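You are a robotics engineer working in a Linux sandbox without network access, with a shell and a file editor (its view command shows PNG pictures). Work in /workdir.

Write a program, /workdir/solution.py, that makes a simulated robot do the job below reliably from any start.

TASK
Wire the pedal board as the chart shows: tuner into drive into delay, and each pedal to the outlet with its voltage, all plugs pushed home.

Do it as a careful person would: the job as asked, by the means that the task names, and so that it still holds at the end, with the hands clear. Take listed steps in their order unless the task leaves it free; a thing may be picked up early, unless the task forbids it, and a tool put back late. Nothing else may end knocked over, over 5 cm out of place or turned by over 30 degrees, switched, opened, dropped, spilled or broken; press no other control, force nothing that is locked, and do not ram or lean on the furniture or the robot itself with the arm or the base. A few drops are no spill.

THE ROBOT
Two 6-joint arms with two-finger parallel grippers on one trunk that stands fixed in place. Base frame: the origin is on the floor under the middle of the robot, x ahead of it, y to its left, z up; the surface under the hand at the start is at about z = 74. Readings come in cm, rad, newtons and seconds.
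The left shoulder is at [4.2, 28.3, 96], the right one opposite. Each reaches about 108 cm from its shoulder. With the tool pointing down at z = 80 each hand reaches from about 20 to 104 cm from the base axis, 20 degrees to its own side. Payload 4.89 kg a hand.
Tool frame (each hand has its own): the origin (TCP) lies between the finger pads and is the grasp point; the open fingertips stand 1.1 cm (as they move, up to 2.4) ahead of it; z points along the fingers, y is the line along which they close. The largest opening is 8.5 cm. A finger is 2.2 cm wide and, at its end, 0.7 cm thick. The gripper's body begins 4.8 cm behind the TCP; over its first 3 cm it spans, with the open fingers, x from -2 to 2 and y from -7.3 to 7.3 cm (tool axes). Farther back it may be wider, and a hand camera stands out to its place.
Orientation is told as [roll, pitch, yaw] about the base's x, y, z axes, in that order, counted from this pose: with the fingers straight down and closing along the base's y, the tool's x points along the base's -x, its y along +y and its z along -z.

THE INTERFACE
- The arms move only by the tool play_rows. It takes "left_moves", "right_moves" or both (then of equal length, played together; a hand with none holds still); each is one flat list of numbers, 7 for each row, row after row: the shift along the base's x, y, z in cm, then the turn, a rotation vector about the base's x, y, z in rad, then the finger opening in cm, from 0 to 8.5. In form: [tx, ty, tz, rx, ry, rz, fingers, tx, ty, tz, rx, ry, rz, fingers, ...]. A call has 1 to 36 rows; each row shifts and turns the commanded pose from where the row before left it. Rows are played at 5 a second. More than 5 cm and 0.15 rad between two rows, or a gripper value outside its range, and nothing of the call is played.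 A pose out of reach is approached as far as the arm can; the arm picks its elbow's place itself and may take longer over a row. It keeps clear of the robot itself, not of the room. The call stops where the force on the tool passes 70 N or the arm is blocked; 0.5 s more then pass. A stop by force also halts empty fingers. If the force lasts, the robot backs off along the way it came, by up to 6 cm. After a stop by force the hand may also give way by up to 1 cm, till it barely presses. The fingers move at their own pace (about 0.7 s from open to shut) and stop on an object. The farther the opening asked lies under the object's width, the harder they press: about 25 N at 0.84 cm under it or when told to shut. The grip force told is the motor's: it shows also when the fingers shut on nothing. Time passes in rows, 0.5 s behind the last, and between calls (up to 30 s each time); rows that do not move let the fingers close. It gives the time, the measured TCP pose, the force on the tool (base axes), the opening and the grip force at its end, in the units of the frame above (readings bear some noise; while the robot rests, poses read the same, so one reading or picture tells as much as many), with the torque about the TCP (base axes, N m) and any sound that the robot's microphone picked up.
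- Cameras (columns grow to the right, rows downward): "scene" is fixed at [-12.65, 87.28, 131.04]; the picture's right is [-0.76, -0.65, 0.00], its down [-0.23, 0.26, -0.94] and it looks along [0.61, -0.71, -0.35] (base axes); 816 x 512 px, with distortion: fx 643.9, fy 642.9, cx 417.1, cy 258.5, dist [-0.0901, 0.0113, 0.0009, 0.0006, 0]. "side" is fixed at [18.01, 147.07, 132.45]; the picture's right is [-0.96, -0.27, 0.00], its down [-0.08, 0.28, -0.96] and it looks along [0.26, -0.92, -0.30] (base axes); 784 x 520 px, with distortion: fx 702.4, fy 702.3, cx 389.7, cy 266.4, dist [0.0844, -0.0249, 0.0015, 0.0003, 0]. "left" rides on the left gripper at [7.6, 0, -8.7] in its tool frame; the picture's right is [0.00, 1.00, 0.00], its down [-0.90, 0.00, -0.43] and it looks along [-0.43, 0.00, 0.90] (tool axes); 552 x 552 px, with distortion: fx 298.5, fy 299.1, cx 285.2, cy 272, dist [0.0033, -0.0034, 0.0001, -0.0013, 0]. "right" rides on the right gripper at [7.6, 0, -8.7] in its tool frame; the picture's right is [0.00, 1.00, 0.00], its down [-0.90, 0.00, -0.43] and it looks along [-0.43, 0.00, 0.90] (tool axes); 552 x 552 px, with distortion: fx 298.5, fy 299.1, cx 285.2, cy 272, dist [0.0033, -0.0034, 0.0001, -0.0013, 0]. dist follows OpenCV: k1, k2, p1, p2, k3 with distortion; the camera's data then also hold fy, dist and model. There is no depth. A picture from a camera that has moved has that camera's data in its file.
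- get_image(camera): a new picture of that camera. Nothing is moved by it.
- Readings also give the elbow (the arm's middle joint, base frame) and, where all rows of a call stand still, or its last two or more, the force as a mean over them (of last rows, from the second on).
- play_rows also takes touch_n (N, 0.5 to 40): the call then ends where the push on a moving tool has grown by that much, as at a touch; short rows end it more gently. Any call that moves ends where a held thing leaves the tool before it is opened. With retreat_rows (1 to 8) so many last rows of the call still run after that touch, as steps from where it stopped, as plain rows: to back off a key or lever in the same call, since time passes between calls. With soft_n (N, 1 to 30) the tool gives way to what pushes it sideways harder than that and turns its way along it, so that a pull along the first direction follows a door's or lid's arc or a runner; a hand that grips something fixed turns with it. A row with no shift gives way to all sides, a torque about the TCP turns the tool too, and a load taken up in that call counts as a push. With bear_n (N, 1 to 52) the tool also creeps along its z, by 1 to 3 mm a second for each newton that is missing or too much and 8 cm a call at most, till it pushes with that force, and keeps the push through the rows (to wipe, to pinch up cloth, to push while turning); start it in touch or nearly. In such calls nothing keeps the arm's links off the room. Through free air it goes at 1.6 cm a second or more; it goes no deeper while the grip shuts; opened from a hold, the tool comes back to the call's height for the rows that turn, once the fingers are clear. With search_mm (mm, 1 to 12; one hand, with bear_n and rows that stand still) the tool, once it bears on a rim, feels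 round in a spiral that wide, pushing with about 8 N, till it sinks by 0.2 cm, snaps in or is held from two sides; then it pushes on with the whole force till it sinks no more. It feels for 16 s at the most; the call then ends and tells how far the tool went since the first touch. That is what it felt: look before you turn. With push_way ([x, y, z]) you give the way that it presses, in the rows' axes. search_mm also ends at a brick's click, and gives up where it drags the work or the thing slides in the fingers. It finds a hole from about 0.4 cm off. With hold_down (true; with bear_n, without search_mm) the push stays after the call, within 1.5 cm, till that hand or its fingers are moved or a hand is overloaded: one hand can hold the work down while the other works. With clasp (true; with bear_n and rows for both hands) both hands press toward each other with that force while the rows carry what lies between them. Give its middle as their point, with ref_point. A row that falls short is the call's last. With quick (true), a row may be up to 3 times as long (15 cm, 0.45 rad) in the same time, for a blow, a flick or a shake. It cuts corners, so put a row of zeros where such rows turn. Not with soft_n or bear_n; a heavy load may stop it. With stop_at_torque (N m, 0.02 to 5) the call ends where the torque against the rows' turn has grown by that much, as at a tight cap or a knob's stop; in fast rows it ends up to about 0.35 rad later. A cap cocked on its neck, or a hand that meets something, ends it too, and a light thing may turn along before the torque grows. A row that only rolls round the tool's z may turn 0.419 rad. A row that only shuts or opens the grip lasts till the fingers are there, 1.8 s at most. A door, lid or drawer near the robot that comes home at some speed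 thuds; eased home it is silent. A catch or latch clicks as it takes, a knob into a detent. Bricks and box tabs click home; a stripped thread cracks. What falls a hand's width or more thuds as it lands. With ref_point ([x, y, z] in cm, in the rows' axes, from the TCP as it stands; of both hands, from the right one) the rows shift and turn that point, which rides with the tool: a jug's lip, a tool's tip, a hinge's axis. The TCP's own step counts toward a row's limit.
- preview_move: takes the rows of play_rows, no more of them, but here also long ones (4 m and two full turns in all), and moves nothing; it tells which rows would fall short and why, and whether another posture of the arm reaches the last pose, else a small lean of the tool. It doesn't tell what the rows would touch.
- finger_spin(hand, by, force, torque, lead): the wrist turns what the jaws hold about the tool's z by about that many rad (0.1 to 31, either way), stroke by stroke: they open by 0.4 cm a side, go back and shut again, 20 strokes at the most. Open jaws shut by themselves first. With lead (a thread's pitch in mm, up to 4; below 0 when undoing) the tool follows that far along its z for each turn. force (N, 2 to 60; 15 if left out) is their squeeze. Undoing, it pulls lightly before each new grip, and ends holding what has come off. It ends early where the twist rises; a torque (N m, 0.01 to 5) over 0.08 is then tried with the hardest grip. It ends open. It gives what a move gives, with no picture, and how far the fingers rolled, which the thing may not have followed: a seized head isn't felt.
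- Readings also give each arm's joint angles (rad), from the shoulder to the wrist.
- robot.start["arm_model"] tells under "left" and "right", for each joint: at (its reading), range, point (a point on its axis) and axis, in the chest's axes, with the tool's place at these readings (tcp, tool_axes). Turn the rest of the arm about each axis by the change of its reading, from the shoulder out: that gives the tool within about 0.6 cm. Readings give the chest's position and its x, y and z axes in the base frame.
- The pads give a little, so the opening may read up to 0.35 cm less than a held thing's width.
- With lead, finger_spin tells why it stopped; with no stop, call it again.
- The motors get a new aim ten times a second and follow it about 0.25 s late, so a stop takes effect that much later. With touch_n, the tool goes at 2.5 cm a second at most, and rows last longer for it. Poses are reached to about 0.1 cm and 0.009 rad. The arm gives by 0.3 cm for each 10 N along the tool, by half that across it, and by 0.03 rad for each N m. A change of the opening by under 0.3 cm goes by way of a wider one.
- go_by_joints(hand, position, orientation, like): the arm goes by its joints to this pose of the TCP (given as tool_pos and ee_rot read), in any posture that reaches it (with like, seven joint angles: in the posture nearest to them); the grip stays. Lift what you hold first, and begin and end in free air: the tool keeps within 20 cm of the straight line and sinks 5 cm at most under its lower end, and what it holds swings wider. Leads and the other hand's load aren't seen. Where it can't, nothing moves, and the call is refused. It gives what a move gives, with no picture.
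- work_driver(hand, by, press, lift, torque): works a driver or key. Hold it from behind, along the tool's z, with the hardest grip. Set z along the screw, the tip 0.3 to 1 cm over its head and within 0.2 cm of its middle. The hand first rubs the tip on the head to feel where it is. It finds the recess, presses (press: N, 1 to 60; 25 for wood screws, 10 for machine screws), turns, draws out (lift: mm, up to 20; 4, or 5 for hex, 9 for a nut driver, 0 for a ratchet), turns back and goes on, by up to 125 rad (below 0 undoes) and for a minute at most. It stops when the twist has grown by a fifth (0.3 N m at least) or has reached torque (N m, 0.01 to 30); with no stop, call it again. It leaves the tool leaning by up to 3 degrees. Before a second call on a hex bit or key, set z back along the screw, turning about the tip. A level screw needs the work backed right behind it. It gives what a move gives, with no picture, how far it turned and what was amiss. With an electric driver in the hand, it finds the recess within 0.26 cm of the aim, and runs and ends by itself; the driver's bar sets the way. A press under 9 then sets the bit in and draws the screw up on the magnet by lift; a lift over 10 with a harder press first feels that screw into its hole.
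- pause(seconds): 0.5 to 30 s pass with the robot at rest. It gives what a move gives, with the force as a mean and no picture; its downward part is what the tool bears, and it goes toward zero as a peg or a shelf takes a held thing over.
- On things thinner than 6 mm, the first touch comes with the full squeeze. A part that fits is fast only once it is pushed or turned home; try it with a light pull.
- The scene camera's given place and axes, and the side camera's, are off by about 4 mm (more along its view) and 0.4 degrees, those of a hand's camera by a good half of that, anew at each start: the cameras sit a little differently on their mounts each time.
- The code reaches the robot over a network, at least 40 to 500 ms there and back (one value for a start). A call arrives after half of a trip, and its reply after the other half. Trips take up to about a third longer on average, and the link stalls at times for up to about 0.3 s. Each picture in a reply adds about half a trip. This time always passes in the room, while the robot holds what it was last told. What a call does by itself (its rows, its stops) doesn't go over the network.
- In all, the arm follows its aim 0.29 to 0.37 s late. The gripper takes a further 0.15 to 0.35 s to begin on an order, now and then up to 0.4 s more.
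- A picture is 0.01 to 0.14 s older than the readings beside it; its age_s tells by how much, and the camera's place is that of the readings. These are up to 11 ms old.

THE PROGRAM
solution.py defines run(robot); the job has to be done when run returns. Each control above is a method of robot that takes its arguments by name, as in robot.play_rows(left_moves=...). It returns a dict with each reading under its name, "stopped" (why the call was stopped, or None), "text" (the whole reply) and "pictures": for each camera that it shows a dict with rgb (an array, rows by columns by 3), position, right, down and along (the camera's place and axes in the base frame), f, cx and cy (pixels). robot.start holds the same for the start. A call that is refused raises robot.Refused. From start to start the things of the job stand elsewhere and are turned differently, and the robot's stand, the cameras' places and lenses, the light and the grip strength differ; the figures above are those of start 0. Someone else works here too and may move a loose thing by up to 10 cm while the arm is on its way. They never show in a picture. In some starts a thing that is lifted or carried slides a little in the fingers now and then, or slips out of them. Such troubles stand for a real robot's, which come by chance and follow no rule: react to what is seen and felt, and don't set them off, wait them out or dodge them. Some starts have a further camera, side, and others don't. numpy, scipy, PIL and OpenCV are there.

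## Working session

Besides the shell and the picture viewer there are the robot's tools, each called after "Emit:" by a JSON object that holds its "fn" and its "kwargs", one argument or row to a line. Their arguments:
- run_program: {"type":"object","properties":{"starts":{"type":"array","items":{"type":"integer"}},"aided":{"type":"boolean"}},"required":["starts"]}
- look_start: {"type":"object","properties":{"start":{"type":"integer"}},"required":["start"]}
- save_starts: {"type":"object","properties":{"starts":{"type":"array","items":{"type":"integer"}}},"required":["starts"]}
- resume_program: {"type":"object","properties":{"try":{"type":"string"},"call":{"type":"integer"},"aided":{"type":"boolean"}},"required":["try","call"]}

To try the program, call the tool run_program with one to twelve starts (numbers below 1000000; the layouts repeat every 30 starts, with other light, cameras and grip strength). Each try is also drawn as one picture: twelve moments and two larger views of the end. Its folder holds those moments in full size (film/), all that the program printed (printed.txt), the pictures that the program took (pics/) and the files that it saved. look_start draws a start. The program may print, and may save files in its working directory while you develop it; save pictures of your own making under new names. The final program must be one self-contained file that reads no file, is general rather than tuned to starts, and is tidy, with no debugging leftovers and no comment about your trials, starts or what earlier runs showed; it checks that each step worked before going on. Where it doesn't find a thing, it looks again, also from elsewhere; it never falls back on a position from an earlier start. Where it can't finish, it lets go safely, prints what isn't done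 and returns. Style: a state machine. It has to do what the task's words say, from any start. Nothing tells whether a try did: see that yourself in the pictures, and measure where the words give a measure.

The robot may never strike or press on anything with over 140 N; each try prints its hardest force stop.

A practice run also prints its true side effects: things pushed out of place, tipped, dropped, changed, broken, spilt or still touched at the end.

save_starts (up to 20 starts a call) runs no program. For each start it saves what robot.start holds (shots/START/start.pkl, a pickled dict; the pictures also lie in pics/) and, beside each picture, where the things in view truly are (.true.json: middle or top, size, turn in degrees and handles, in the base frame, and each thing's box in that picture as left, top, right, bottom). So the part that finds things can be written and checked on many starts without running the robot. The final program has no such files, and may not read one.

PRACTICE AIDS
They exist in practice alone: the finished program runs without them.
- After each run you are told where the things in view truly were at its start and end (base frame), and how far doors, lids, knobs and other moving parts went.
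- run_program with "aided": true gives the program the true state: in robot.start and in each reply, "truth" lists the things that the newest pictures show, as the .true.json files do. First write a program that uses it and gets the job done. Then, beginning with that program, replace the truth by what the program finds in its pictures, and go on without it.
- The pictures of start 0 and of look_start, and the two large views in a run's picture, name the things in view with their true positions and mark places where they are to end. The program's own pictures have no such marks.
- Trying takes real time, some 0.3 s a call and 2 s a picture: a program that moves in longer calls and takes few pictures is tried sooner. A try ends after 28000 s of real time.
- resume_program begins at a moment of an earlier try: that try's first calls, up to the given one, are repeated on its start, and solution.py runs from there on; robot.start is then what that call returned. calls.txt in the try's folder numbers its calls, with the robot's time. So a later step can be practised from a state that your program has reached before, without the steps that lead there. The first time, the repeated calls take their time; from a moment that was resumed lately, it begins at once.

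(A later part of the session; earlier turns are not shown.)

```bash
cd /workdir; wc -l dev/parts/*; cat dev/parts/a_base.py dev/parts/b_seat.py
```

```text
  317 dev/parts/a_base.py
  376 dev/parts/b_leads.py
   57 dev/parts/b_seat.py
  124 dev/parts/c_arms.py
  530 dev/parts/d_job.py
 1404 total
"""Wire the pedal board: tuner -> drive -> delay, and each pedal to the outlet with its voltage.

Lengths are in cm, angles in rad, forces in N. The hand cameras find the board and the leads;
every plug is then gripped from above, carried to its socket and pushed home.
"""
from collections import Counter
from dataclasses import dataclass

import cv2
import numpy as np
from scipy import ndimage, optimize, spatial
from scipy.spatial.transform import Rotation

HANDS = ("left", "right")
SIDE = {"left": 1.0, "right": -1.0}
UP = np.array([0.0, 0.0, 1.0])

# The board: where each socket lies along the row, to the left of the row's middle.
SOCKETS = {
    "tuner in": 21.9, "tuner 9V": 18.9, "tuner out": 15.9,
    "drive in": 9.7, "drive 18V": 6.7, "drive out": 3.7,
    "supply 9V": -3.1, "supply 12V": -6.1, "supply 18V": -9.1,
    "delay in": -15.9, "delay 12V": -18.9, "delay out": -21.9,
}
SOCKET_HEIGHT = 3.4
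PEDAL_HEIGHT = 5.4
PLATE_HALF_WIDTH, PLATE_DEPTH = 26.3, 13.5
TABLE_FRONT = 30.0        # from the sockets to the table's near edge
TABLE_GUESS = 74.0

# The chart: the colour of each lead and the sockets it joins, left one first.
CHART = (
    ("red", "tuner out", "drive in"),
    ("blue", "drive out", "delay in"),
    ("black", "drive 18V", "supply 18V"),
    ("black", "supply 12V", "delay 12V"),
    ("black", "tuner 9V", "supply 9V"),
)

# The hand.
OPEN, CABLE_OPENING = 8.5, 1.2
FINGER_LENGTH = 2.36      # nearly shut fingertips, ahead of the TCP
FINGER_HALF_WIDTH = 1.1
FINGER_THICKNESS = 0.7
STIFFNESS = 28.0          # N for each cm that the arm is held back
WRIST_TURN = 2.4          # the largest yaw at which a hand is used
WRIST_HEIGHT = 24.2       # first wrist joint over the TCP, fingers down
ARM_LENGTH, WRIST_REACH, WRIST_OFFSET = 81.0, 10.0, 13.4


@dataclass(frozen=True)
class Shape:
    """A kind of plug. Places along it count from the front of its body towards its tip."""
    pin: float
    pin_radius: float
    body: float
    radius: float
    boot: float
    boot_radius: float
    cable: float            # the length of its lead's cable
    cable_radius: float
    grip: float
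    mark: float             # the middle of its thickest coloured part
    mark_radius: float

    @property
    def tail(self):
        return -self.body - self.boot

    @property
    def opening(self):
        return 2 * self.radius + 0.75


JACK = Shape(pin=3.0, pin_radius=0.32, body=3.6, radius=0.69, boot=1.0, boot_radius=0.48,
             cable=34.5, cable_radius=0.21, grip=-1.9, mark=-3.95, mark_radius=0.4)
BARREL = Shape(pin=0.95, pin_radius=0.275, body=2.8, radius=0.55, boot=1.05, boot_radius=0.37,
               cable=36.0, cable_radius=0.15, grip=-1.6, mark=-1.4, mark_radius=0.55)
TRACE_STEP = 0.5
SHAPES = {"red": JACK, "blue": JACK, "black": BARREL}


def heading(yaw):
    return np.array([np.cos(yaw), np.sin(yaw), 0.0])


def leftward(yaw):
    return np.array([-np.sin(yaw), np.cos(yaw), 0.0])


def wrap(angle):
    return (angle + np.pi) % (2 * np.pi) - np.pi


def turn(yaw, pitch=0.0):
    return Rotation.from_euler("xyz", [0.0, pitch, yaw])


# ---------------------------------------------------------------------------------------------
# Cameras
# ---------------------------------------------------------------------------------------------

class View:
    """A hand camera's picture and pose. Its `mount` is the camera's offset from the TCP and a
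    small turn of its axes, both in the camera's own frame."""

    OPEN_GRIPPER = np.array([[0, 402], [78, 380], [142, 306], [202, 306], [204, 368], [165, 445],
                             [195, 458], [375, 458], [405, 445], [366, 368], [368, 306],
                             [428, 306], [492, 380], [552, 402], [552, 552], [0, 552]]) / 552.0

    def __init__(self, picture, tool, mount):
        self.picture, self.tool = picture, tool
        self.rgb = np.ascontiguousarray(picture["rgb"])
        u, _, vt = np.linalg.svd([picture["right"], picture["down"], picture["along"]])
        self.position = tool + mount[:3] @ (u @ vt)
        self.axes = Rotation.from_rotvec(np.array(mount[3:])).as_matrix() @ u @ vt

    @staticmethod
    def given_mount(picture, tool):
        axes = np.array([picture["right"], picture["down"], picture["along"]])
        return np.concatenate([axes @ (picture["position"] - tool), np.zeros(3)])

    def remounted(self, mount):
        return View(self.picture, self.tool, mount)

    def project(self, points):
        local = (np.asarray(points, float) - self.position) @ self.axes.T
        depth = np.maximum(local[..., 2], 1e-3)
        x, y = np.clip(local[..., 0] / depth, -2, 2), np.clip(local[..., 1] / depth, -2, 2)
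        k1, k2, p1, p2, k3 = self.picture.get("dist", (0.0,) * 5)
        r2 = x * x + y * y
        radial = 1 + r2 * (k1 + r2 * (k2 + r2 * k3))
        xd = x * radial + 2 * p1 * x * y + p2 * (r2 + 2 * x * x)
        yd = y * radial + p1 * (r2 + 2 * y * y) + 2 * p2 * x * y
        f = self.picture["f"]
        return np.stack([f * xd + self.picture["cx"],
                         self.picture.get("fy", f) * yd + self.picture["cy"]], axis=-1)

    def sample(self, points, image=None, order=cv2.INTER_CUBIC):
        """The picture's values at a 2-D array of points in the room."""
        pixels = self.project(points).astype(np.float32)
        image = self.rgb if image is None else image
        return cv2.remap(image, pixels[..., 0], pixels[..., 1], order).astype(np.float32)

    def sees(self, points):
        """Which of a 2-D array of points are in the picture and clear of the open gripper."""
        rows, columns = self.rgb.shape[:2]
        mask = np.zeros((rows, columns), np.uint8)
        mask[3:-3, 3:-3] = 1
        cv2.fillPoly(mask, [np.int32(self.OPEN_GRIPPER * [columns, rows])], 0)
        return self.sample(points, mask, cv2.INTER_NEAREST) > 0


class Grid:
    """A level grid of points: rows run along `yaw`, columns to the left of it."""

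    def __init__(self, origin, yaw, ahead, across, step):
        self.origin, self.yaw, self.step = np.asarray(origin, float), yaw, step
        self.ahead = np.arange(ahead[0], ahead[1] + step / 2, step)
        self.across = np.arange(across[0], across[1] + step / 2, step)
        self.points = (self.origin + self.ahead[:, None, None] * heading(yaw)
                       + self.across[None, :, None] * leftward(yaw))

    def cells(self, points):
        """The column and row on this grid of any points of the room."""
        offset = np.asarray(points)[..., :2] - self.origin[:2]
        return np.stack([offset @ leftward(self.yaw)[:2] - self.across[0],
                         offset @ heading(self.yaw)[:2] - self.ahead[0]], axis=-1) / self.step

    def read(self, image, points, outside=0.0):
        """The values of an image on this grid at any points of the room."""
        cells = self.cells(points)
        values = ndimage.map_coordinates(image, cells.reshape(-1, 2).T[::-1], order=1, cval=outside,
                                         output=np.float32)
        return values.reshape(cells.shape[:-1])

    def drawn(self, line, radius):
        """An image on this grid that is 1 within `radius` of a line of points, else 0."""
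        image = np.zeros(self.points.shape[:2], np.uint8)
        cv2.polylines(image, [np.int32(np.round(self.cells(line)))], False, 1, max(1, round(2 * radius / self.step)))
        return np.float32(image)


# ---------------------------------------------------------------------------------------------
# The board
# ---------------------------------------------------------------------------------------------

@dataclass
class Board:
    """The middle of the row of sockets, and the way in which plugs go in."""
    middle: np.ndarray
    yaw: float

    @property
    def table(self):
        return self.middle[2] - SOCKET_HEIGHT

    def socket(self, name):
        return self.middle + SOCKETS[name] * leftward(self.yaw)

    def place(self, ahead, across, height):
        return (self.middle + ahead * heading(self.yaw) + across * leftward(self.yaw)
                + (height - SOCKET_HEIGHT) * UP)

    def local(self, points):
        """How far points lie ahead of the sockets' face and to the left of its middle."""
        offset = np.asarray(points)[..., :2] - self.middle[:2]
        return offset @ heading(self.yaw)[:2], offset @ leftward(self.yaw)[:2]

    def distance(self, points):
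        """How far points lie from the board, seen from above."""
        ahead, across = self.local(points)
        return np.hypot(np.maximum(np.maximum(-0.6 - ahead, ahead - PLATE_DEPTH), 0),
                        np.maximum(np.abs(across) - PLATE_HALF_WIDTH, 0))


def spot_board(views):
    """A rough board from the tops of the purple drive and the green delay, or None."""
    grid = Grid([0, 0, TABLE_GUESS + PEDAL_HEIGHT], 0.0, (35, 115), (-60, 60), 0.25)
    found = {}
    for name in ("drive 18V", "delay 12V"):
        mask = np.zeros(grid.points.shape[:2], bool)
        for view in views:
            red, green, blue = np.moveaxis(view.sample(grid.points), -1, 0) + 10
            if name == "delay 12V":
                coloured = (green > 1.2 * red) & (green > 1.2 * blue)
            else:
                coloured = (red > 1.2 * green) & (blue > 1.1 * green)
            mask |= coloured & view.sees(grid.points)
        cover = cv2.blur(mask.astype(np.float32), (int(9 / grid.step), int(13 / grid.step)))
        found[name] = np.roll(cover, -int(round(SOCKETS[name] / grid.step)), axis=1)
    both = np.sqrt(np.maximum(found["drive 18V"] * found["delay 12V"], 0))
    row, column = np.unravel_index(np.argmax(both), both.shape)
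    if both[row, column] < 0.25:
        return None
    return Board(grid.points[row, column] - [4.5, 0, PEDAL_HEIGHT - SOCKET_HEIGHT], 0.0)


def match_sockets(view, board):
    """The board, moved to where its row of dark holes in bright rings fits the picture, or None."""
    grid = Grid(board.middle, board.yaw, (-9, 9), (-28, 28), 0.08)
    grey = cv2.cvtColor(view.rgb, cv2.COLOR_RGB2GRAY)
    ring = [view.sample(grid.points + 0.46 * (np.cos(a) * leftward(board.yaw) + np.sin(a) * UP), grey)
            for a in np.arange(8) * np.pi / 4]
    ring, hole = np.min(ring, axis=0), view.sample(grid.points, grey)
    contrast = np.clip((ring - hole) / (ring + hole + 20), 0, 0.2) * view.sees(grid.points)
    contrast = cv2.GaussianBlur(cv2.dilate(contrast, np.ones((5, 5))), (0, 0), 1.0)
    shifts = Grid(board.middle, board.yaw, (-5, 5), (-4.5, 4.5), 0.1).points
    best = (0.0, None)
    for yaw in board.yaw + np.arange(-0.16, 0.161, 0.01):
        score = sum(grid.read(contrast, shifts + across * leftward(yaw)) for across in SOCKETS.values())
        index = np.unravel_index(np.argmax(score), score.shape)
        if score[index] > best[0]:
            best = (score[index], Board(shifts[index], yaw))
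    return best[1] if best[0] > 0.6 else None


def find_hole(view, board, name, reach):
    """The pixel of an empty socket's middle, looked for within `reach` of its place, or None."""
    step, half = 0.025, 21
    span = np.arange(-reach - half * step, reach + (half + 0.5) * step, step)
    middle, side = board.socket(name), leftward(board.yaw)
    points = middle + span[:, None, None] * UP + span[None, :, None] * side
    ray = middle - view.position
    if ray @ heading(board.yaw) < 0.42 * np.linalg.norm(ray):
        return None
    radius = np.hypot(*np.mgrid[-half:half + 1, -half:half + 1]) * step
    template = np.clip((radius - 0.33) / 0.1, -1, 1).astype(np.float32)
    score = cv2.matchTemplate(view.sample(points).mean(axis=2), template, cv2.TM_CCOEFF_NORMED,
                              mask=(radius < 0.5).astype(np.float32))
    score = np.nan_to_num(score, nan=0.0, posinf=0.0, neginf=0.0)
    row, column = np.unravel_index(np.argmax(score), score.shape)
    if (score[row, column] < 0.9 or not 0 < min(row, column) <= max(row, column) < len(score) - 1
            or not view.sees(points[row:row + 2 * half, column:column + 2 * half]).all()):
        return None
    height = span[row + half] + step * peak_offset(score[row - 1:row + 2, column])
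    across = span[column + half] + step * peak_offset(score[row, column - 1:column + 2])
    return view.project(middle + height * UP + across * side)


def peak_offset(three):
    return 0.5 * (three[0] - three[2]) / min(three[0] - 2 * three[1] + three[2], -1e-9)


def calibrate(shots, board, mounts):
    """Fit the board and both cameras' mounts to the holes in `shots`, pairs of hand and view.

    Returns the board, the mounts and, for each hand, in how many of its views the fit holds.
    """
    def unpack(values):
        return Board(values[:3], values[3]), {"left": values[4:10], "right": values[10:16]}

    def misses(values):
        trial, trial_mounts = unpack(values)
        return [view.remounted(trial_mounts[hand]).project([trial.socket(name) for name in holes])
                - np.array(list(holes.values())) for hand, view, holes in sightings]

    def residuals(values):
        return np.concatenate([miss.ravel() / 0.3 for miss in misses(values)] + [(values - guess) / spread])

    guess = np.concatenate([board.middle[:2], [TABLE_GUESS + SOCKET_HEIGHT, board.yaw],
                            mounts["left"], mounts["right"]])
    spread = np.concatenate([[2.0, 2.0, 0.5, 0.1], np.tile([0.3] * 3 + [0.004] * 3, 2)])
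    values = guess
    for reach in (1.0, 0.6, 0.35):
        board, mounts = unpack(values)
        sightings = []
        for hand, view in shots:
            holes = {name: find_hole(view.remounted(mounts[hand]), board, name, reach) for name in SOCKETS}
            holes = {name: pixel for name, pixel in holes.items() if pixel is not None}
            if holes:
                sightings.append((hand, view, holes))
        values = optimize.least_squares(residuals, values, loss="soft_l1", x_scale=spread).x
    good = dict.fromkeys(HANDS, 0)
    for (hand, _, _), miss in zip(sightings, misses(values)):
        good[hand] += int(np.sum(np.linalg.norm(miss, axis=1) < 0.8) >= 2)
    return *unpack(values), good


def outline(shape):
    """A plug's front and rear edge as seen from behind and above: their points and normals."""
    def rim(along, radius, angles, normal):
        points = np.column_stack([np.full(len(angles), along), radius * np.sin(angles), radius * np.cos(angles)])
        return points, np.tile(normal, (len(angles), 1))

    spread = np.linspace(-0.8, 0.8, 7)
    if shape is BARREL:
        return (rim(0.0, shape.radius, spread, [0.7, 0, 0.7]),
                rim(0.06 - shape.body, shape.radius, np.array([-2.1, -1.95, 1.95, 2.1]), [-0.9, 0, -0.4]))
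    dome = np.column_stack([0.64 * np.cos(spread), np.sin(spread), 0.77 * np.cos(spread)])
    return (([shape.pin - shape.pin_radius, 0, 0] + shape.pin_radius * dome, dome),
            rim(0.15 - shape.body, shape.boot_radius, spread, [0.9, 0, 0.4]))


def find_edge(view, front, yaw, edge, span):
    """How far ahead of its expected place an edge of a plug shows, within `span`; and its contrast."""
    points, normals = edge
    warm = np.log(cv2.GaussianBlur(view.rgb[..., :2].mean(axis=2).astype(np.float32), (0, 0), 0.8) + 20)
    shifts = lattice(np.arange(*span, 0.03), [-0.06, 0.0, 0.06], [0.0])
    inner, outer = (view.sample(front + (shifts[:, None] + points + side * normals) @ turn(yaw).as_matrix().T,
                                warm, cv2.INTER_LINEAR) for side in (-0.13, 0.01))
    contrast = np.mean(outer - inner, axis=1)
    best = np.argmax(contrast / (1 + 0.6 * np.abs(shifts[:, 0])))
    return shifts[best, 0], contrast[best]


def find_held(view, front, yaw, shape):
    """How far a held plug is off its expected place: ahead, up, and its slope. None if far off."""
    shifts, effects = [], []
    for edge in outline(shape):
        shift, contrast = find_edge(view, front, yaw, edge, (-1.5, 1.5))
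        ray = front + turn(yaw).apply(edge[0].mean(axis=0)) - view.position
        run = ray @ heading(yaw) / -ray[2]
        if contrast > 0.12:
            shifts.append(shift)
            effects.append([1.0, run, run * (edge[0][:, 0].mean() - shape.grip)])
    if not shifts or np.max(np.abs(shifts)) > 1.3:
        return None
    if np.max(np.abs(shifts)) < 0.2:
        return np.zeros(3)
    effects, spread = np.array(effects), np.diag([0.3, 0.25, 0.05]) ** 2
    return spread @ effects.T @ np.linalg.solve(effects @ spread @ effects.T + 0.08 ** 2 * np.eye(len(shifts)), shifts)


def find_gap(view, board, name, colour):
    """How far the plug in a socket stands out from home, or None if no plug shows there."""
    shape = SHAPES[colour]
    shift, contrast = find_edge(view, board.socket(name), board.yaw, outline(shape)[1], (-shape.pin, 0.3))
    grid = Grid(board.socket(name), board.yaw, (-9, -1), (-3, 3), 0.08)
    rgb = view.sample(grid.points)
    shade = shades_of(rgb, np.percentile(rgb.reshape(-1, 3), 70, axis=0))[colour]
    mark = np.array([[*(board.socket(name) + (shift + shape.mark) * heading(board.yaw))[:2], board.yaw]])
    present = grid.read(shade, laid_out(patch((-0.6, 0.1), (0.0, 0.25)), mark)).mean() > 0.4
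    return -shift if present and contrast > 0.1 else None
```

```bash
cd /workdir; cat dev/parts/b_leads.py dev/parts/c_arms.py
```

```text
# ---------------------------------------------------------------------------------------------
# The leads
# ---------------------------------------------------------------------------------------------

@dataclass
class Plug:
    """A loose plug: the front of its body, and the way its tip points."""
    colour: str
    front: np.ndarray
    yaw: float
    score: float = 0.0

    @property
    def shape(self):
        return SHAPES[self.colour]

    def at(self, along):
        return self.front + along * heading(self.yaw)

    def grip(self):
        """Where the fingers take it: x, y and yaw."""
        return np.array([*self.at(self.shape.grip)[:2], self.yaw])

    def distance(self, points):
        """How far points lie from the plug's axis, between its tip and the start of its cable."""
        offset = np.asarray(points)[..., :2] - self.front[:2]
        along = offset @ heading(self.yaw)[:2]
        return np.hypot(along - np.clip(along, self.shape.tail - 1.0, self.shape.pin), offset @ leftward(self.yaw)[:2])

    def towed(self, hold, moves):
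        """Its grip after `moves` of a hold on its cable: if the cable is stiff, and if it trails."""
        lever = self.grip()[:2] - hold[:2]
        ends = hold[:2] + moves[:, :2]
        stiff = np.column_stack([laid_out(lever[None], moves + [*hold[:2], 0])[:, 0], moves[:, 2]])
        back = self.grip()[:2] - ends
        shortened = np.minimum(np.linalg.norm(lever) / np.maximum(np.linalg.norm(back, axis=1), 0.1), 1)
        trailing = np.column_stack([ends + shortened[:, None] * back,
                                    wrap(np.arctan2(back[:, 1], back[:, 0]) - np.arctan2(lever[1], lever[0]))])
        limp = np.clip((np.linalg.norm(lever) - self.shape.grip + self.shape.tail - 2) / 5, 0, 1)
        return [np.column_stack([grips[:, :2], wrap(self.yaw + grips[:, 2])])
                for grips in (stiff + share * limp * (trailing - stiff) for share in (0.4, 1.0))]


def patch(along, across, step=0.2):
    """Points (along, across) that fill two ranges; `across` is mirrored to both sides."""
    alongs, acrosses = (np.linspace(*span, int(np.ptp(span) / step + 1.5)) for span in (along, across))
    return np.array([(a, b) for a in alongs for b in np.unique([acrosses, -acrosses])])


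# How plugs look from above: the shade, its weight, and where along and across the plug it shows.
LOOKS = {
    BARREL: (("own", 0.6, patch((-2.65, -0.15), (0.0, 0.4))),
             ("coloured", 0.35, patch((-2.65, -0.15), (0.0, 0.4))),
             ("own", 0.25, patch((-0.35, -0.15), (0.0, 0.4))),
             ("own", 0.2, patch((-4.8, -2.9), (0.0, 0.0))),
             ("own", -0.3, patch((-2.65, -0.15), (0.72, 0.92))),
             ("own", -0.35, patch((0.15, 1.35), (0.0, 0.4), 0.3)),
             ("own", -0.2, patch((-4.2, -3.0), (0.55, 0.55))),
             ("out of view", -0.8, patch((-3.5, 1.0), (0.0, 2.0), 0.7))),
    JACK: (("own", 0.45, patch((-4.1, -3.72), (0.0, 0.33), 0.12)),
           ("own", 0.3, patch((-6.4, -4.2), (0.0, 0.1))),
           ("own", -0.6, patch((-3.48, -2.9), (0.0, 0.33), 0.12)),
           ("own", -0.25, patch((-6.0, -4.7), (0.42, 0.62))),
           ("own", -0.2, patch((-4.3, -3.7), (0.65, 0.65))),
           ("black", -0.3, patch((-3.4, -0.4), (0.0, 0.2))),
           ("steel", 0.3, patch((0.3, 2.7), (0.0, 0.2))),
           ("steel", -0.3, patch((0.3, 2.7), (0.5, 0.7))),
           ("out of view", -0.6, patch((-3.6, -1.0), (0.0, 0.4), 0.4))),
}


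def laid_out(points, poses):
    """The places (x, y) of `points` (along, across) for each of `poses` (x, y, yaw)."""
    cos, sin = np.cos(poses[:, 2:]), np.sin(poses[:, 2:])
    return np.stack([poses[:, :1] + cos * points[:, 0] - sin * points[:, 1],
                     poses[:, 1:2] + sin * points[:, 0] + cos * points[:, 1]], axis=-1)


def backwards(cable):
    return cable[::-1] + [0.0, 0.0, np.pi]


def lattice(*spans):
    return np.stack(np.meshgrid(*spans, indexing="ij"), axis=-1).reshape(-1, len(spans))


def ramp(values, low, high):
    return np.clip((values - low) / (high - low), 0, 1).astype(np.float32)


def shades_of(rgb, ground):
    """How black, red, blue or steel grey pixels are, against the colour of the table around them."""
    red, _, blue = np.moveaxis((rgb + 4) / (ground + 4.0), -1, 0)
    cool = (blue - red) / (blue + red)
    shades = {"red": ramp(-cool, 0.1, 0.3) * ramp(red, 0.4, 0.6),
              "blue": ramp(cool, 0.17, 0.33) * ramp(blue, 0.3, 0.5)}
    shades["coloured"] = cv2.dilate(np.maximum(shades["red"], shades["blue"]), np.ones((3, 3)))
    shades["black"] = ramp(1 - red + 1.5 * np.clip(cool, 0, 0.13), 0.33, 0.65) * (1 - shades["coloured"])
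    shades["steel"] = ramp(cool, 0.01, 0.08) * (1 - np.maximum(shades["coloured"], shades["black"]))
    return shades


class Table:
    """A view laid flat on the table. `filled` gives the colour of the plug in each socket."""

    def __init__(self, view, board, filled, mistakes=()):
        self.view, self.board, self.filled = view, board, filled
        height = view.position[2] - board.table
        ahead, across = board.local(view.position)
        self.grid = Grid(board.place(0, across, 0.6), board.yaw,
                         (ahead - 0.8 * height, min(ahead + 1.2 * height, PLATE_DEPTH)), (-height, height),
                         height / 360)
        points = self.grid.points
        in_view = view.sees(points)
        self.seen = in_view.copy()
        for level in (0.0, 0.5 * PEDAL_HEIGHT, PEDAL_HEIGHT):
            self.seen &= board.distance(points + (view.position - points) * level / height) > 0
        for name, colour in filled.items():
            shape = SHAPES[colour]
            ends = [self.apparent(board.socket(name) + along * heading(board.yaw)) for along in (0, shape.tail)]
            self.seen &= self.grid.drawn(ends, 1.3 * shape.radius + 0.15) == 0
        rgb = np.clip(view.sample(points), 0, 255)
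        usual = np.percentile(rgb[self.seen], 70, axis=0)
        ground = cv2.medianBlur(np.uint8(np.where(self.seen[..., None], rgb, usual)),
                                int(2.5 / self.grid.step) * 2 + 1)
        self.shades = {name: shade * self.seen for name, shade in shades_of(rgb, ground).items()}
        self.shades["out of view"] = np.float32(~in_view)
        red = cv2.GaussianBlur(np.where(self.seen, rgb[..., 0], ground[..., 0]), (0, 0), 0.05 / self.grid.step) + 4
        disc = cv2.getStructuringElement(cv2.MORPH_ELLIPSE, (int(0.5 / self.grid.step) * 2 + 1,) * 2)
        self.shades["thin"] = ramp(1 - red / cv2.morphologyEx(red, cv2.MORPH_CLOSE, disc), 0.2, 0.45)
        self.loose = {colour: [plug for plug in self.plugs(colour)
                               if all(np.linalg.norm(plug.at(plug.shape.mark) - place) > 1.5 for place in mistakes)]
                      for colour in SHAPES}

    def apparent(self, point):
        """Where on the grid a point above the table shows."""
        ray = point - self.view.position
        return self.view.position + ray * (self.grid.origin[2] - self.view.position[2]) / ray[2]

    def likeness(self, colour, poses):
        shape = SHAPES[colour]
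        return sum(weight * self.grid.read(self.shades[colour if shade == "own" else shade],
                                           laid_out(points - [shape.mark, 0], poses)).mean(axis=1)
                   for shade, weight, points in LOOKS[shape])

    def plugs(self, colour):
        """The loose plugs of one colour, likeliest first."""
        shape = SHAPES[colour]
        stride = int(round(0.25 / self.grid.step))
        thick = cv2.GaussianBlur(self.shades[colour], (0, 0), 0.5 * shape.mark_radius / self.grid.step)
        thick[self.grid.ahead < -TABLE_FRONT] = 0
        spots = self.grid.points[::stride, ::stride][thick[::stride, ::stride] > 0.6][:, :2]
        poses = lattice(np.arange(len(spots)), np.arange(-np.pi, np.pi, np.pi / 16))
        poses = np.column_stack([spots[poses[:, 0].astype(int)], poses[:, 1]])
        scores = self.likeness(colour, poses)
        found = []
        while len(scores) and scores.max() > 0.45:
            plug = self.refined(colour, poses[np.argmax(scores)])
            apart = plug.distance(poses[:, :2]) > 0.7
            apart[np.argmax(scores)] = False
            poses, scores = poses[apart], scores[apart]
            if (plug.score > 0.58 and self.board.distance(plug.at(shape.pin - 0.4)) > 0
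                    and all(other.distance(plug.at(shape.mark)) > 0.6 for other in found)):
                found.append(plug)
        return sorted(found, key=lambda plug: -plug.score)

    def refined(self, colour, pose):
        """The plug that fits best near a pose: the place of its mark (x, y), and its yaw."""
        for size in (0.12, 0.06, 0.03):
            poses = pose + lattice(*[np.arange(-2, 3)] * 3) * size * [1, 1, 0.5]
            scores = self.likeness(colour, poses)
            pose = poses[np.argmax(scores)]
        shape = SHAPES[colour]
        front = np.array([*pose[:2], self.board.table + shape.radius]) - shape.mark * heading(pose[2])
        return Plug(colour, front, wrap(pose[2]), float(scores.max()))

    def evidence(self, colour):
        """How much each place speaks for a cable of this colour running through it, maybe hidden."""
        def blurred(image, size):
            return cv2.GaussianBlur(image, (0, 0), size / self.grid.step)

        own, other = self.shades[colour], self.shades["coloured" if colour == "black" else "black"]
        evidence = np.maximum(ramp(blurred(own, 0.07) - 0.5 * blurred(own, 0.6), 0.0, 0.6),
                              np.maximum(0.6 * other, 0.35 * ~self.seen))
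        bare = ndimage.maximum_filter(evidence, int(0.35 / self.grid.step) * 2 + 1) < 0.2
        return np.float32(evidence - 1.5 * bare)

    def strands(self, colour, start, yaw, length):
        """Follow a cable from `start`, keeping the many likeliest paths: smooth ones, and some with kinks.

        Returns, for each step of the way, the paths' ends (x, y, yaw, bend), their scores and
        the indices of the paths that they continue.
        """
        evidence = self.evidence(colour)
        ends, scores, steps = np.array([[*start[:2], yaw, 0.0]]), np.zeros(1), []
        for _ in range(int(length / TRACE_STEP)):
            ways = np.vstack([lattice(np.arange(len(ends)), [0.0, -0.04, 0.04, -0.12, 0.12], [0.0]),
                              lattice(np.arange(min(len(ends), 250)), [0.0], [-1.2, -0.8, -0.4, 0.4, 0.8, 1.2])])
            parents, change, kink = ways[:, 0].astype(int), ways[:, 1], ways[:, 2]
            bends = ends[parents, 3] + change
            yaws = ends[parents, 2] + bends + kink
            places = ends[parents, :2] + TRACE_STEP * np.column_stack([np.cos(yaws), np.sin(yaws)])
            scores = (scores[parents] + self.grid.read(evidence, places, 0.35)
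                      - 12 * change ** 2 - 3 * bends ** 2 - 2.5 * (kink != 0) - 2 * np.abs(kink))
            order = np.argsort(-scores)
            cells = np.round(np.column_stack([places / 0.2, yaws / 0.1, bends / 0.08])).astype(np.int64)
            _, first = np.unique(cells[order] @ [1 << 36, 1 << 24, 1 << 12, 1], return_index=True)
            keep = order[np.sort(first)[:1500]]
            ends, scores = np.column_stack([places, yaws, bends])[keep], scores[keep]
            steps.append((ends, scores, parents[keep]))
        return steps

    @staticmethod
    def strand(steps, index):
        """The points of the path that ends at `index` of the last of `steps`."""
        points = []
        for ends, _, parents in reversed(steps):
            points.append(ends[index, :3])
            index = parents[index]
        return np.array(points[::-1])

    def cable(self, plug, length):
        """The first stretch of a loose plug's cable, as rows of x, y and yaw."""
        return self.strand(self.strands(plug.colour, plug.at(plug.shape.tail), plug.yaw + np.pi, length), 0)

    def links(self, plug, others):
        """For each of `others`, how well the cable of `plug` runs into it at full length, and that path."""
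        shape = plug.shape
        steps = self.strands(plug.colour, plug.at(shape.tail), plug.yaw + np.pi, shape.cable + 6)
        links = [(0.0, None)] * len(others)
        for count, (ends, scores, _) in enumerate(steps, 1):
            for index, other in enumerate(others):
                arrived = ((np.linalg.norm(ends[:, :2] - other.at(shape.tail)[:2], axis=1) < 0.45)
                           & (np.abs(wrap(ends[:, 2] - other.yaw)) < 0.5))
                fits = arrived * (scores / count - 0.003 * (count * TRACE_STEP - shape.cable) ** 2)
                if fits.max() > links[index][0]:
                    links[index] = (fits.max(), self.strand(steps[:count], np.argmax(fits)))
        return links

    def pairings(self, ends):
        """All ways to pair the ends of leads, each with how well it fits; the best first."""
        if len(ends) < 2:
            return [(0.0, ())]
        fits = np.array([[fit for fit, _ in self.links(end, ends)] for end in ends])
        scores = np.minimum([end.score for end in ends], 0.9)
        worth = np.maximum(fits, fits.T) - 0.5 + 0.5 * (scores[:, None] + scores - 1.8)

        def ways(left):
            if len(left) < 2:
                yield 0.0, ()
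                return
            yield from ways(left[1:])
            for other in left[1:]:
                if worth[left[0], other] > 0:
                    for total, pairs in ways([index for index in left[1:] if index != other]):
                        yield total + worth[left[0], other], ((left[0], other), *pairs)

        return sorted(ways(list(range(len(ends)))), reverse=True)

    def far_end(self, plug):
        """Where the other plug of a lead must lie, by following the cable; with that cable, seen from there."""
        shape = plug.shape
        cable = backwards(self.cable(plug, shape.cable))
        yaw = wrap(cable[0, 2] + np.pi)
        front = np.array([*cable[0, :2], self.board.table + shape.radius]) - shape.tail * heading(yaw)
        return Plug(plug.colour, front, yaw), cable

    def partner(self, socket, spare):
        """The loose plug of the lead that is in `socket`, its cable, and how sure that is.

        `spare` is the number of unused leads of that colour. A plug that doesn't show has no score.
        """
        colour = self.filled[socket]
        shape, yaw = SHAPES[colour], self.board.yaw
        tail = self.apparent(self.board.socket(socket) + shape.tail * heading(yaw))
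        seated = Plug(colour, tail - shape.tail * heading(yaw), yaw, 1.0)
        ends = [seated, *self.loose[colour][:7]]
        pairings = self.pairings(ends)
        totals = {}
        for total, pairs in pairings:
            totals.setdefault(dict(pairs).get(0), total)
        (best, total), *rest = totals.items()
        if best is not None:
            (fit, path), (fit_back, path_back) = self.links(ends[best], [seated]) + self.links(seated, [ends[best]])
            sure = (total - rest[0][1]) / 0.12 + (not spare and ends[best].score > 0.8)
            return ends[best], path if fit > fit_back else backwards(path_back), max(sure, 0.2)
        pairs = pairings[0][1]
        lone = [end for index, end in enumerate(ends)
                if index and index not in sum(pairs, ()) and end.score > (0.8 if shape is BARREL else 0.6)
                and np.linalg.norm(end.at(shape.tail) - tail) < shape.cable]
        if len(lone) == 1 or lone and not spare:
            return lone[0], self.cable(lone[0], shape.cable), 1.0 if len(pairs) >= spare else 0.15
        plug, cable = self.far_end(seated)
        return plug, cable, 0.1 * np.clip(self.grid.read(self.evidence(colour), cable).mean(), 0, 1)

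    def leads(self, colour):
        """The loose leads of one colour as pairs of plugs, the left one first; one of them may not show."""
        plugs = self.loose[colour][:8]
        pairs = self.pairings(plugs)[0][1] if colour == "black" else [(0, 1)][:len(plugs) // 2]
        leads = [[plugs[index] for index in pair] for pair in pairs]
        leads += [[plug, self.far_end(plug)[0]] for index, plug in enumerate(plugs)
                  if plug.score > 0.75 and index not in sum(pairs, ())]
        return [sorted(lead, key=lambda plug: -self.board.local(plug.front)[1]) for lead in leads]

    def crosser(self, plug):
        """The other loose plug whose cable soonest runs across this one, and that cable."""
        best = (22.0, None, None)
        for other in sum(self.loose.values(), []):
            if other.score > 0.75 and 0.6 < plug.distance(other.at(other.shape.mark)) < best[0]:
                cable = self.cable(other, other.shape.cable - 6)
                across = np.flatnonzero(plug.distance(cable) < plug.shape.radius + 0.3)
                if len(across) and TRACE_STEP * across[0] < best[0]:
                    best = (TRACE_STEP * across[0], other, cable)
        return best[1:]

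    def centred(self, colour, cable):
        """A cable known from another view, moved sideways to where this one shows it."""
        offsets = np.arange(-0.8, 0.81, 0.05)
        places = laid_out(lattice([0.0], offsets), cable)
        shade = self.grid.read(cv2.GaussianBlur(self.shades[colour], (0, 0), 0.12 / self.grid.step), places)
        best = np.argmax(shade - 0.2 * np.abs(offsets), axis=1)
        return np.column_stack([places[np.arange(len(cable)), best], cable[:, 2]])

    def room(self, plug, cable, *known):
        """How far each place is from anything but this plug and this stretch of its cable."""
        shape, drawn = plug.shape, self.grid.drawn
        own = (drawn([plug.at(shape.tail + 0.6), plug.at(-0.3)], shape.radius + 0.3)
               + drawn([plug.front, plug.at(shape.pin - 0.2)], shape.pin_radius + 0.35)
               + drawn([plug.at(shape.tail)[:2], *cable[:, :2]], shape.cable_radius + 0.4)) > 0
        things = (self.shades["thin"] > 0.5) & ~own
        for colour in ("red", "blue"):
            things |= (self.shades[colour] > 0.5) & ~(own & (colour == plug.colour))
        _, labels, stats, _ = cv2.connectedComponentsWithStats(np.uint8(things))
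        things &= stats[labels, cv2.CC_STAT_AREA] * self.grid.step ** 2 > 0.15
        for other in [*known, *(other for plugs in self.loose.values() for other in plugs if other.score > 0.75)]:
            if plug.distance(other.at(other.shape.mark)) > 0.6:
                things |= drawn([other.at(0.5 - other.shape.body), other.at(-0.5)], other.shape.radius) > 0
                things |= drawn([other.front, other.at(other.shape.pin - 0.2)], other.shape.pin_radius) > 0
        return cv2.distanceTransform(np.uint8(self.seen & ~things), cv2.DIST_L2, 3) * self.grid.step

    def clearance(self, room, poses, opening, shape=None):
        """The room around fingers at `poses`, and around a plug between them; below 0, the overlap."""
        places = [patch((-FINGER_HALF_WIDTH, FINGER_HALF_WIDTH), (0.0, opening / 2 + FINGER_THICKNESS), 0.25)]
        if shape:
            places += [patch((-shape.body - 0.2, 0.0), (0.0, shape.radius + 0.45), 0.3) - [shape.grip, 0],
                       patch((0.0, shape.pin + 0.3), (0.0, shape.pin_radius + 0.5), 0.3) - [shape.grip, 0]]
        rooms = self.grid.read(room, laid_out(np.vstack(places), poses))
        return np.where(self.hand_fits(poses), rooms.min(axis=1) - 2 * np.mean(rooms < 0.05, axis=1), -5.0)

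    def hand_fits(self, poses):
        """Whether the wider parts of a hand at table height keep off the pedals and seated plugs."""
        fits = self.board.distance(laid_out(patch((-1.3, 1.3), (0.0, 4.0), 0.7), poses)).min(axis=1) > 0
        ahead, across = self.board.local(laid_out(patch((-1.3, 1.3), (0.0, 2.6), 0.5), poses))
        for name, colour in self.filled.items():
            shape = SHAPES[colour]
            fits &= ~((ahead > shape.tail) & (np.abs(across - SOCKETS[name]) < shape.radius)).any(axis=1)
        return fits

    def hold(self, colour, cable, room):
        """The first good place (x, y, yaw) along a cable for the fingers to pinch it, or None."""
        holds = np.column_stack([cable[:, :2], wrap(cable[:, 2] + np.pi)])
        holds[:, 2] = np.where(np.abs(holds[:, 2]) < 1.8, holds[:, 2], wrap(holds[:, 2] + np.pi))
        clearance = self.clearance(room, holds, CABLE_OPENING)
        usable = (clearance > -0.2) & (self.grid.read(ndimage.maximum_filter(self.shades[colour], 3), holds) > 0.5)
        merit = np.minimum(clearance, 0.4) + 3 * np.minimum(clearance, 0) - 0.02 * np.arange(len(holds))
        return holds[usable][np.argmax(merit[usable])] if usable.any() else None

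    def can_grip(self, plug):
        return abs(plug.yaw) < WRIST_TURN and self.hand_fits(plug.grip()[None])[0]

    def is_free(self, plug):
        """Whether a plug can be gripped and lifted with nothing else in the fingers."""
        room = self.room(plug, self.cable(plug, 5))
        return self.can_grip(plug) and self.clearance(room, plug.grip()[None], plug.shape.opening, plug.shape)[0] > 0.05

# ---------------------------------------------------------------------------------------------
# The arms
# ---------------------------------------------------------------------------------------------

@dataclass
class Pose:
    position: np.ndarray
    yaw: float = 0.0
    pitch: float = 0.0

    def shifted(self, shift):
        return Pose(self.position + shift, self.yaw, self.pitch)

    def at_height(self, z):
        return self.shifted((z - self.position[2]) * UP)


class Arms:
    """Moves the hands through poses, and keeps track of what they were last told."""

    def __init__(self, robot):
        self.robot, self.reading = robot, robot.start
        self.mounts = {hand: View.given_mount(robot.start["pictures"][hand], self.position(hand))
                       for hand in HANDS}
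        self.openings = {hand: min(self.width(hand), OPEN) for hand in HANDS}
        self.aims = {hand: self.pose(hand) for hand in HANDS}
        self.told_turns = {hand: self.rotation(hand) for hand in HANDS}
        self.astray = set()
        self.snapped = False
        chest = np.array(robot.start["chest position"])
        axes = np.array(robot.start["chest axes"])
        self.bases = {hand: chest + robot.start["arm_model"][hand]["point"][0] @ axes for hand in HANDS}

    def position(self, hand):
        return np.array(self.reading[hand + "_tool_pos"], float)

    def rotation(self, hand):
        return Rotation.from_euler("xyz", self.reading[hand + "_ee_rot"])

    def pose(self, hand):
        _, pitch, yaw = self.reading[hand + "_ee_rot"]
        return Pose(self.position(hand), yaw, pitch)

    def width(self, hand):
        return self.reading[hand + "_gripper_width"]

    def force(self, hand):
        return np.array(self.reading.get(hand + "_mean force", self.reading[hand + "_force"]), float)

    def slack(self, hand, pose):
        """How much farther than `pose` the arm could stretch; below 0 it is out of reach."""
        tool = turn(pose.yaw, pose.pitch).apply(UP)
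        wrist = pose.position + (WRIST_HEIGHT - WRIST_REACH) * tool - self.bases[hand]
        radial = np.sqrt(max(wrist[0] ** 2 + wrist[1] ** 2 - WRIST_OFFSET ** 2, 1.0))
        return ARM_LENGTH - np.hypot(radial - WRIST_REACH, wrist[2] + WRIST_REACH)

    def look(self, hand):
        reply = self.listen(self.robot.get_image(camera=hand))
        return View(reply["pictures"][hand], self.position(hand), self.mounts[hand])

    def listen(self, reply):
        self.snapped |= "snap" in str(reply.get("heard"))
        return reply

    def move(self, paths, openings=None, step=4.5, rest=0, **options):
        """Take each hand in `paths` through its list of poses. True unless the move was stopped."""
        self.openings.update(openings or {})
        tracks = {hand: self.track(self.aims[hand], path, step) for hand, path in paths.items()}
        count = max(len(track) for track in tracks.values()) + rest
        tracks = {hand: track + track[-1:] * (count - len(track)) for hand, track in tracks.items()}
        for first in range(0, count, 36):
            parts = {hand: track[first:first + 36] for hand, track in tracks.items()}
            rows = {hand + "_moves": self.rows(hand, part) for hand, part in parts.items()}
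            self.reading = self.listen(self.robot.play_rows(**rows, **options))
            stopped = self.reading["stopped"] is not None
            for hand, part in parts.items():
                self.take_note(hand, part[-1], stopped)
            if stopped:
                return False
        return True

    def grip(self, hand, opening):
        self.move({hand: [self.aims[hand]]}, {hand: opening})
        return self.width(hand)

    @staticmethod
    def track(start, path, step):
        """Poses along a path, one for each row."""
        track = []
        for goal in path:
            shift, yaw, pitch = goal.position - start.position, goal.yaw - start.yaw, goal.pitch - start.pitch
            count = int(max(1, np.ceil(np.linalg.norm(shift) / step), np.ceil(np.hypot(yaw, pitch) / 0.13)))
            track += [Pose(start.position + part * shift, start.yaw + part * yaw, start.pitch + part * pitch)
                      for part in np.arange(1, count + 1) / count]
            start = goal
        return track

    def rows(self, hand, track):
        rows, position, rotation = [], self.aims[hand].position, self.told_turns[hand]
        for pose in track:
            twist = (turn(pose.yaw, pose.pitch) * rotation.inv()).as_rotvec()
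            twist *= min(1.0, 0.149 / max(np.linalg.norm(twist), 1e-9))
            rows += [*(pose.position - position), *twist, self.openings[hand]]
            position, rotation = pose.position, Rotation.from_rotvec(twist) * rotation
        return [float(value) for value in rows]

    def take_note(self, hand, goal, stopped):
        """Update the commanded pose: it is the goal, unless the hand shows that it is not."""
        miss = self.position(hand) - goal.position
        free = np.linalg.norm(self.force(hand)) < 2.5
        if stopped or (free and (hand in self.astray or np.linalg.norm(miss) > 0.5)):
            self.astray = self.astray | {hand} if stopped else self.astray - {hand}
            pose = self.pose(hand)
            if abs(pose.yaw - goal.yaw) > np.pi and abs(pose.yaw) > 2.5:
                pose.yaw = goal.yaw + wrap(pose.yaw - goal.yaw)
            self.aims[hand], self.told_turns[hand] = pose, self.rotation(hand)
            return
        self.aims[hand], self.told_turns[hand] = goal, turn(goal.yaw, goal.pitch)
        if free:
            self.aims[hand] = goal.shifted(0.25 * miss)
            twist = (self.rotation(hand) * self.told_turns[hand].inv()).as_rotvec()
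            self.told_turns[hand] = Rotation.from_rotvec(0.25 * twist) * self.told_turns[hand]
```

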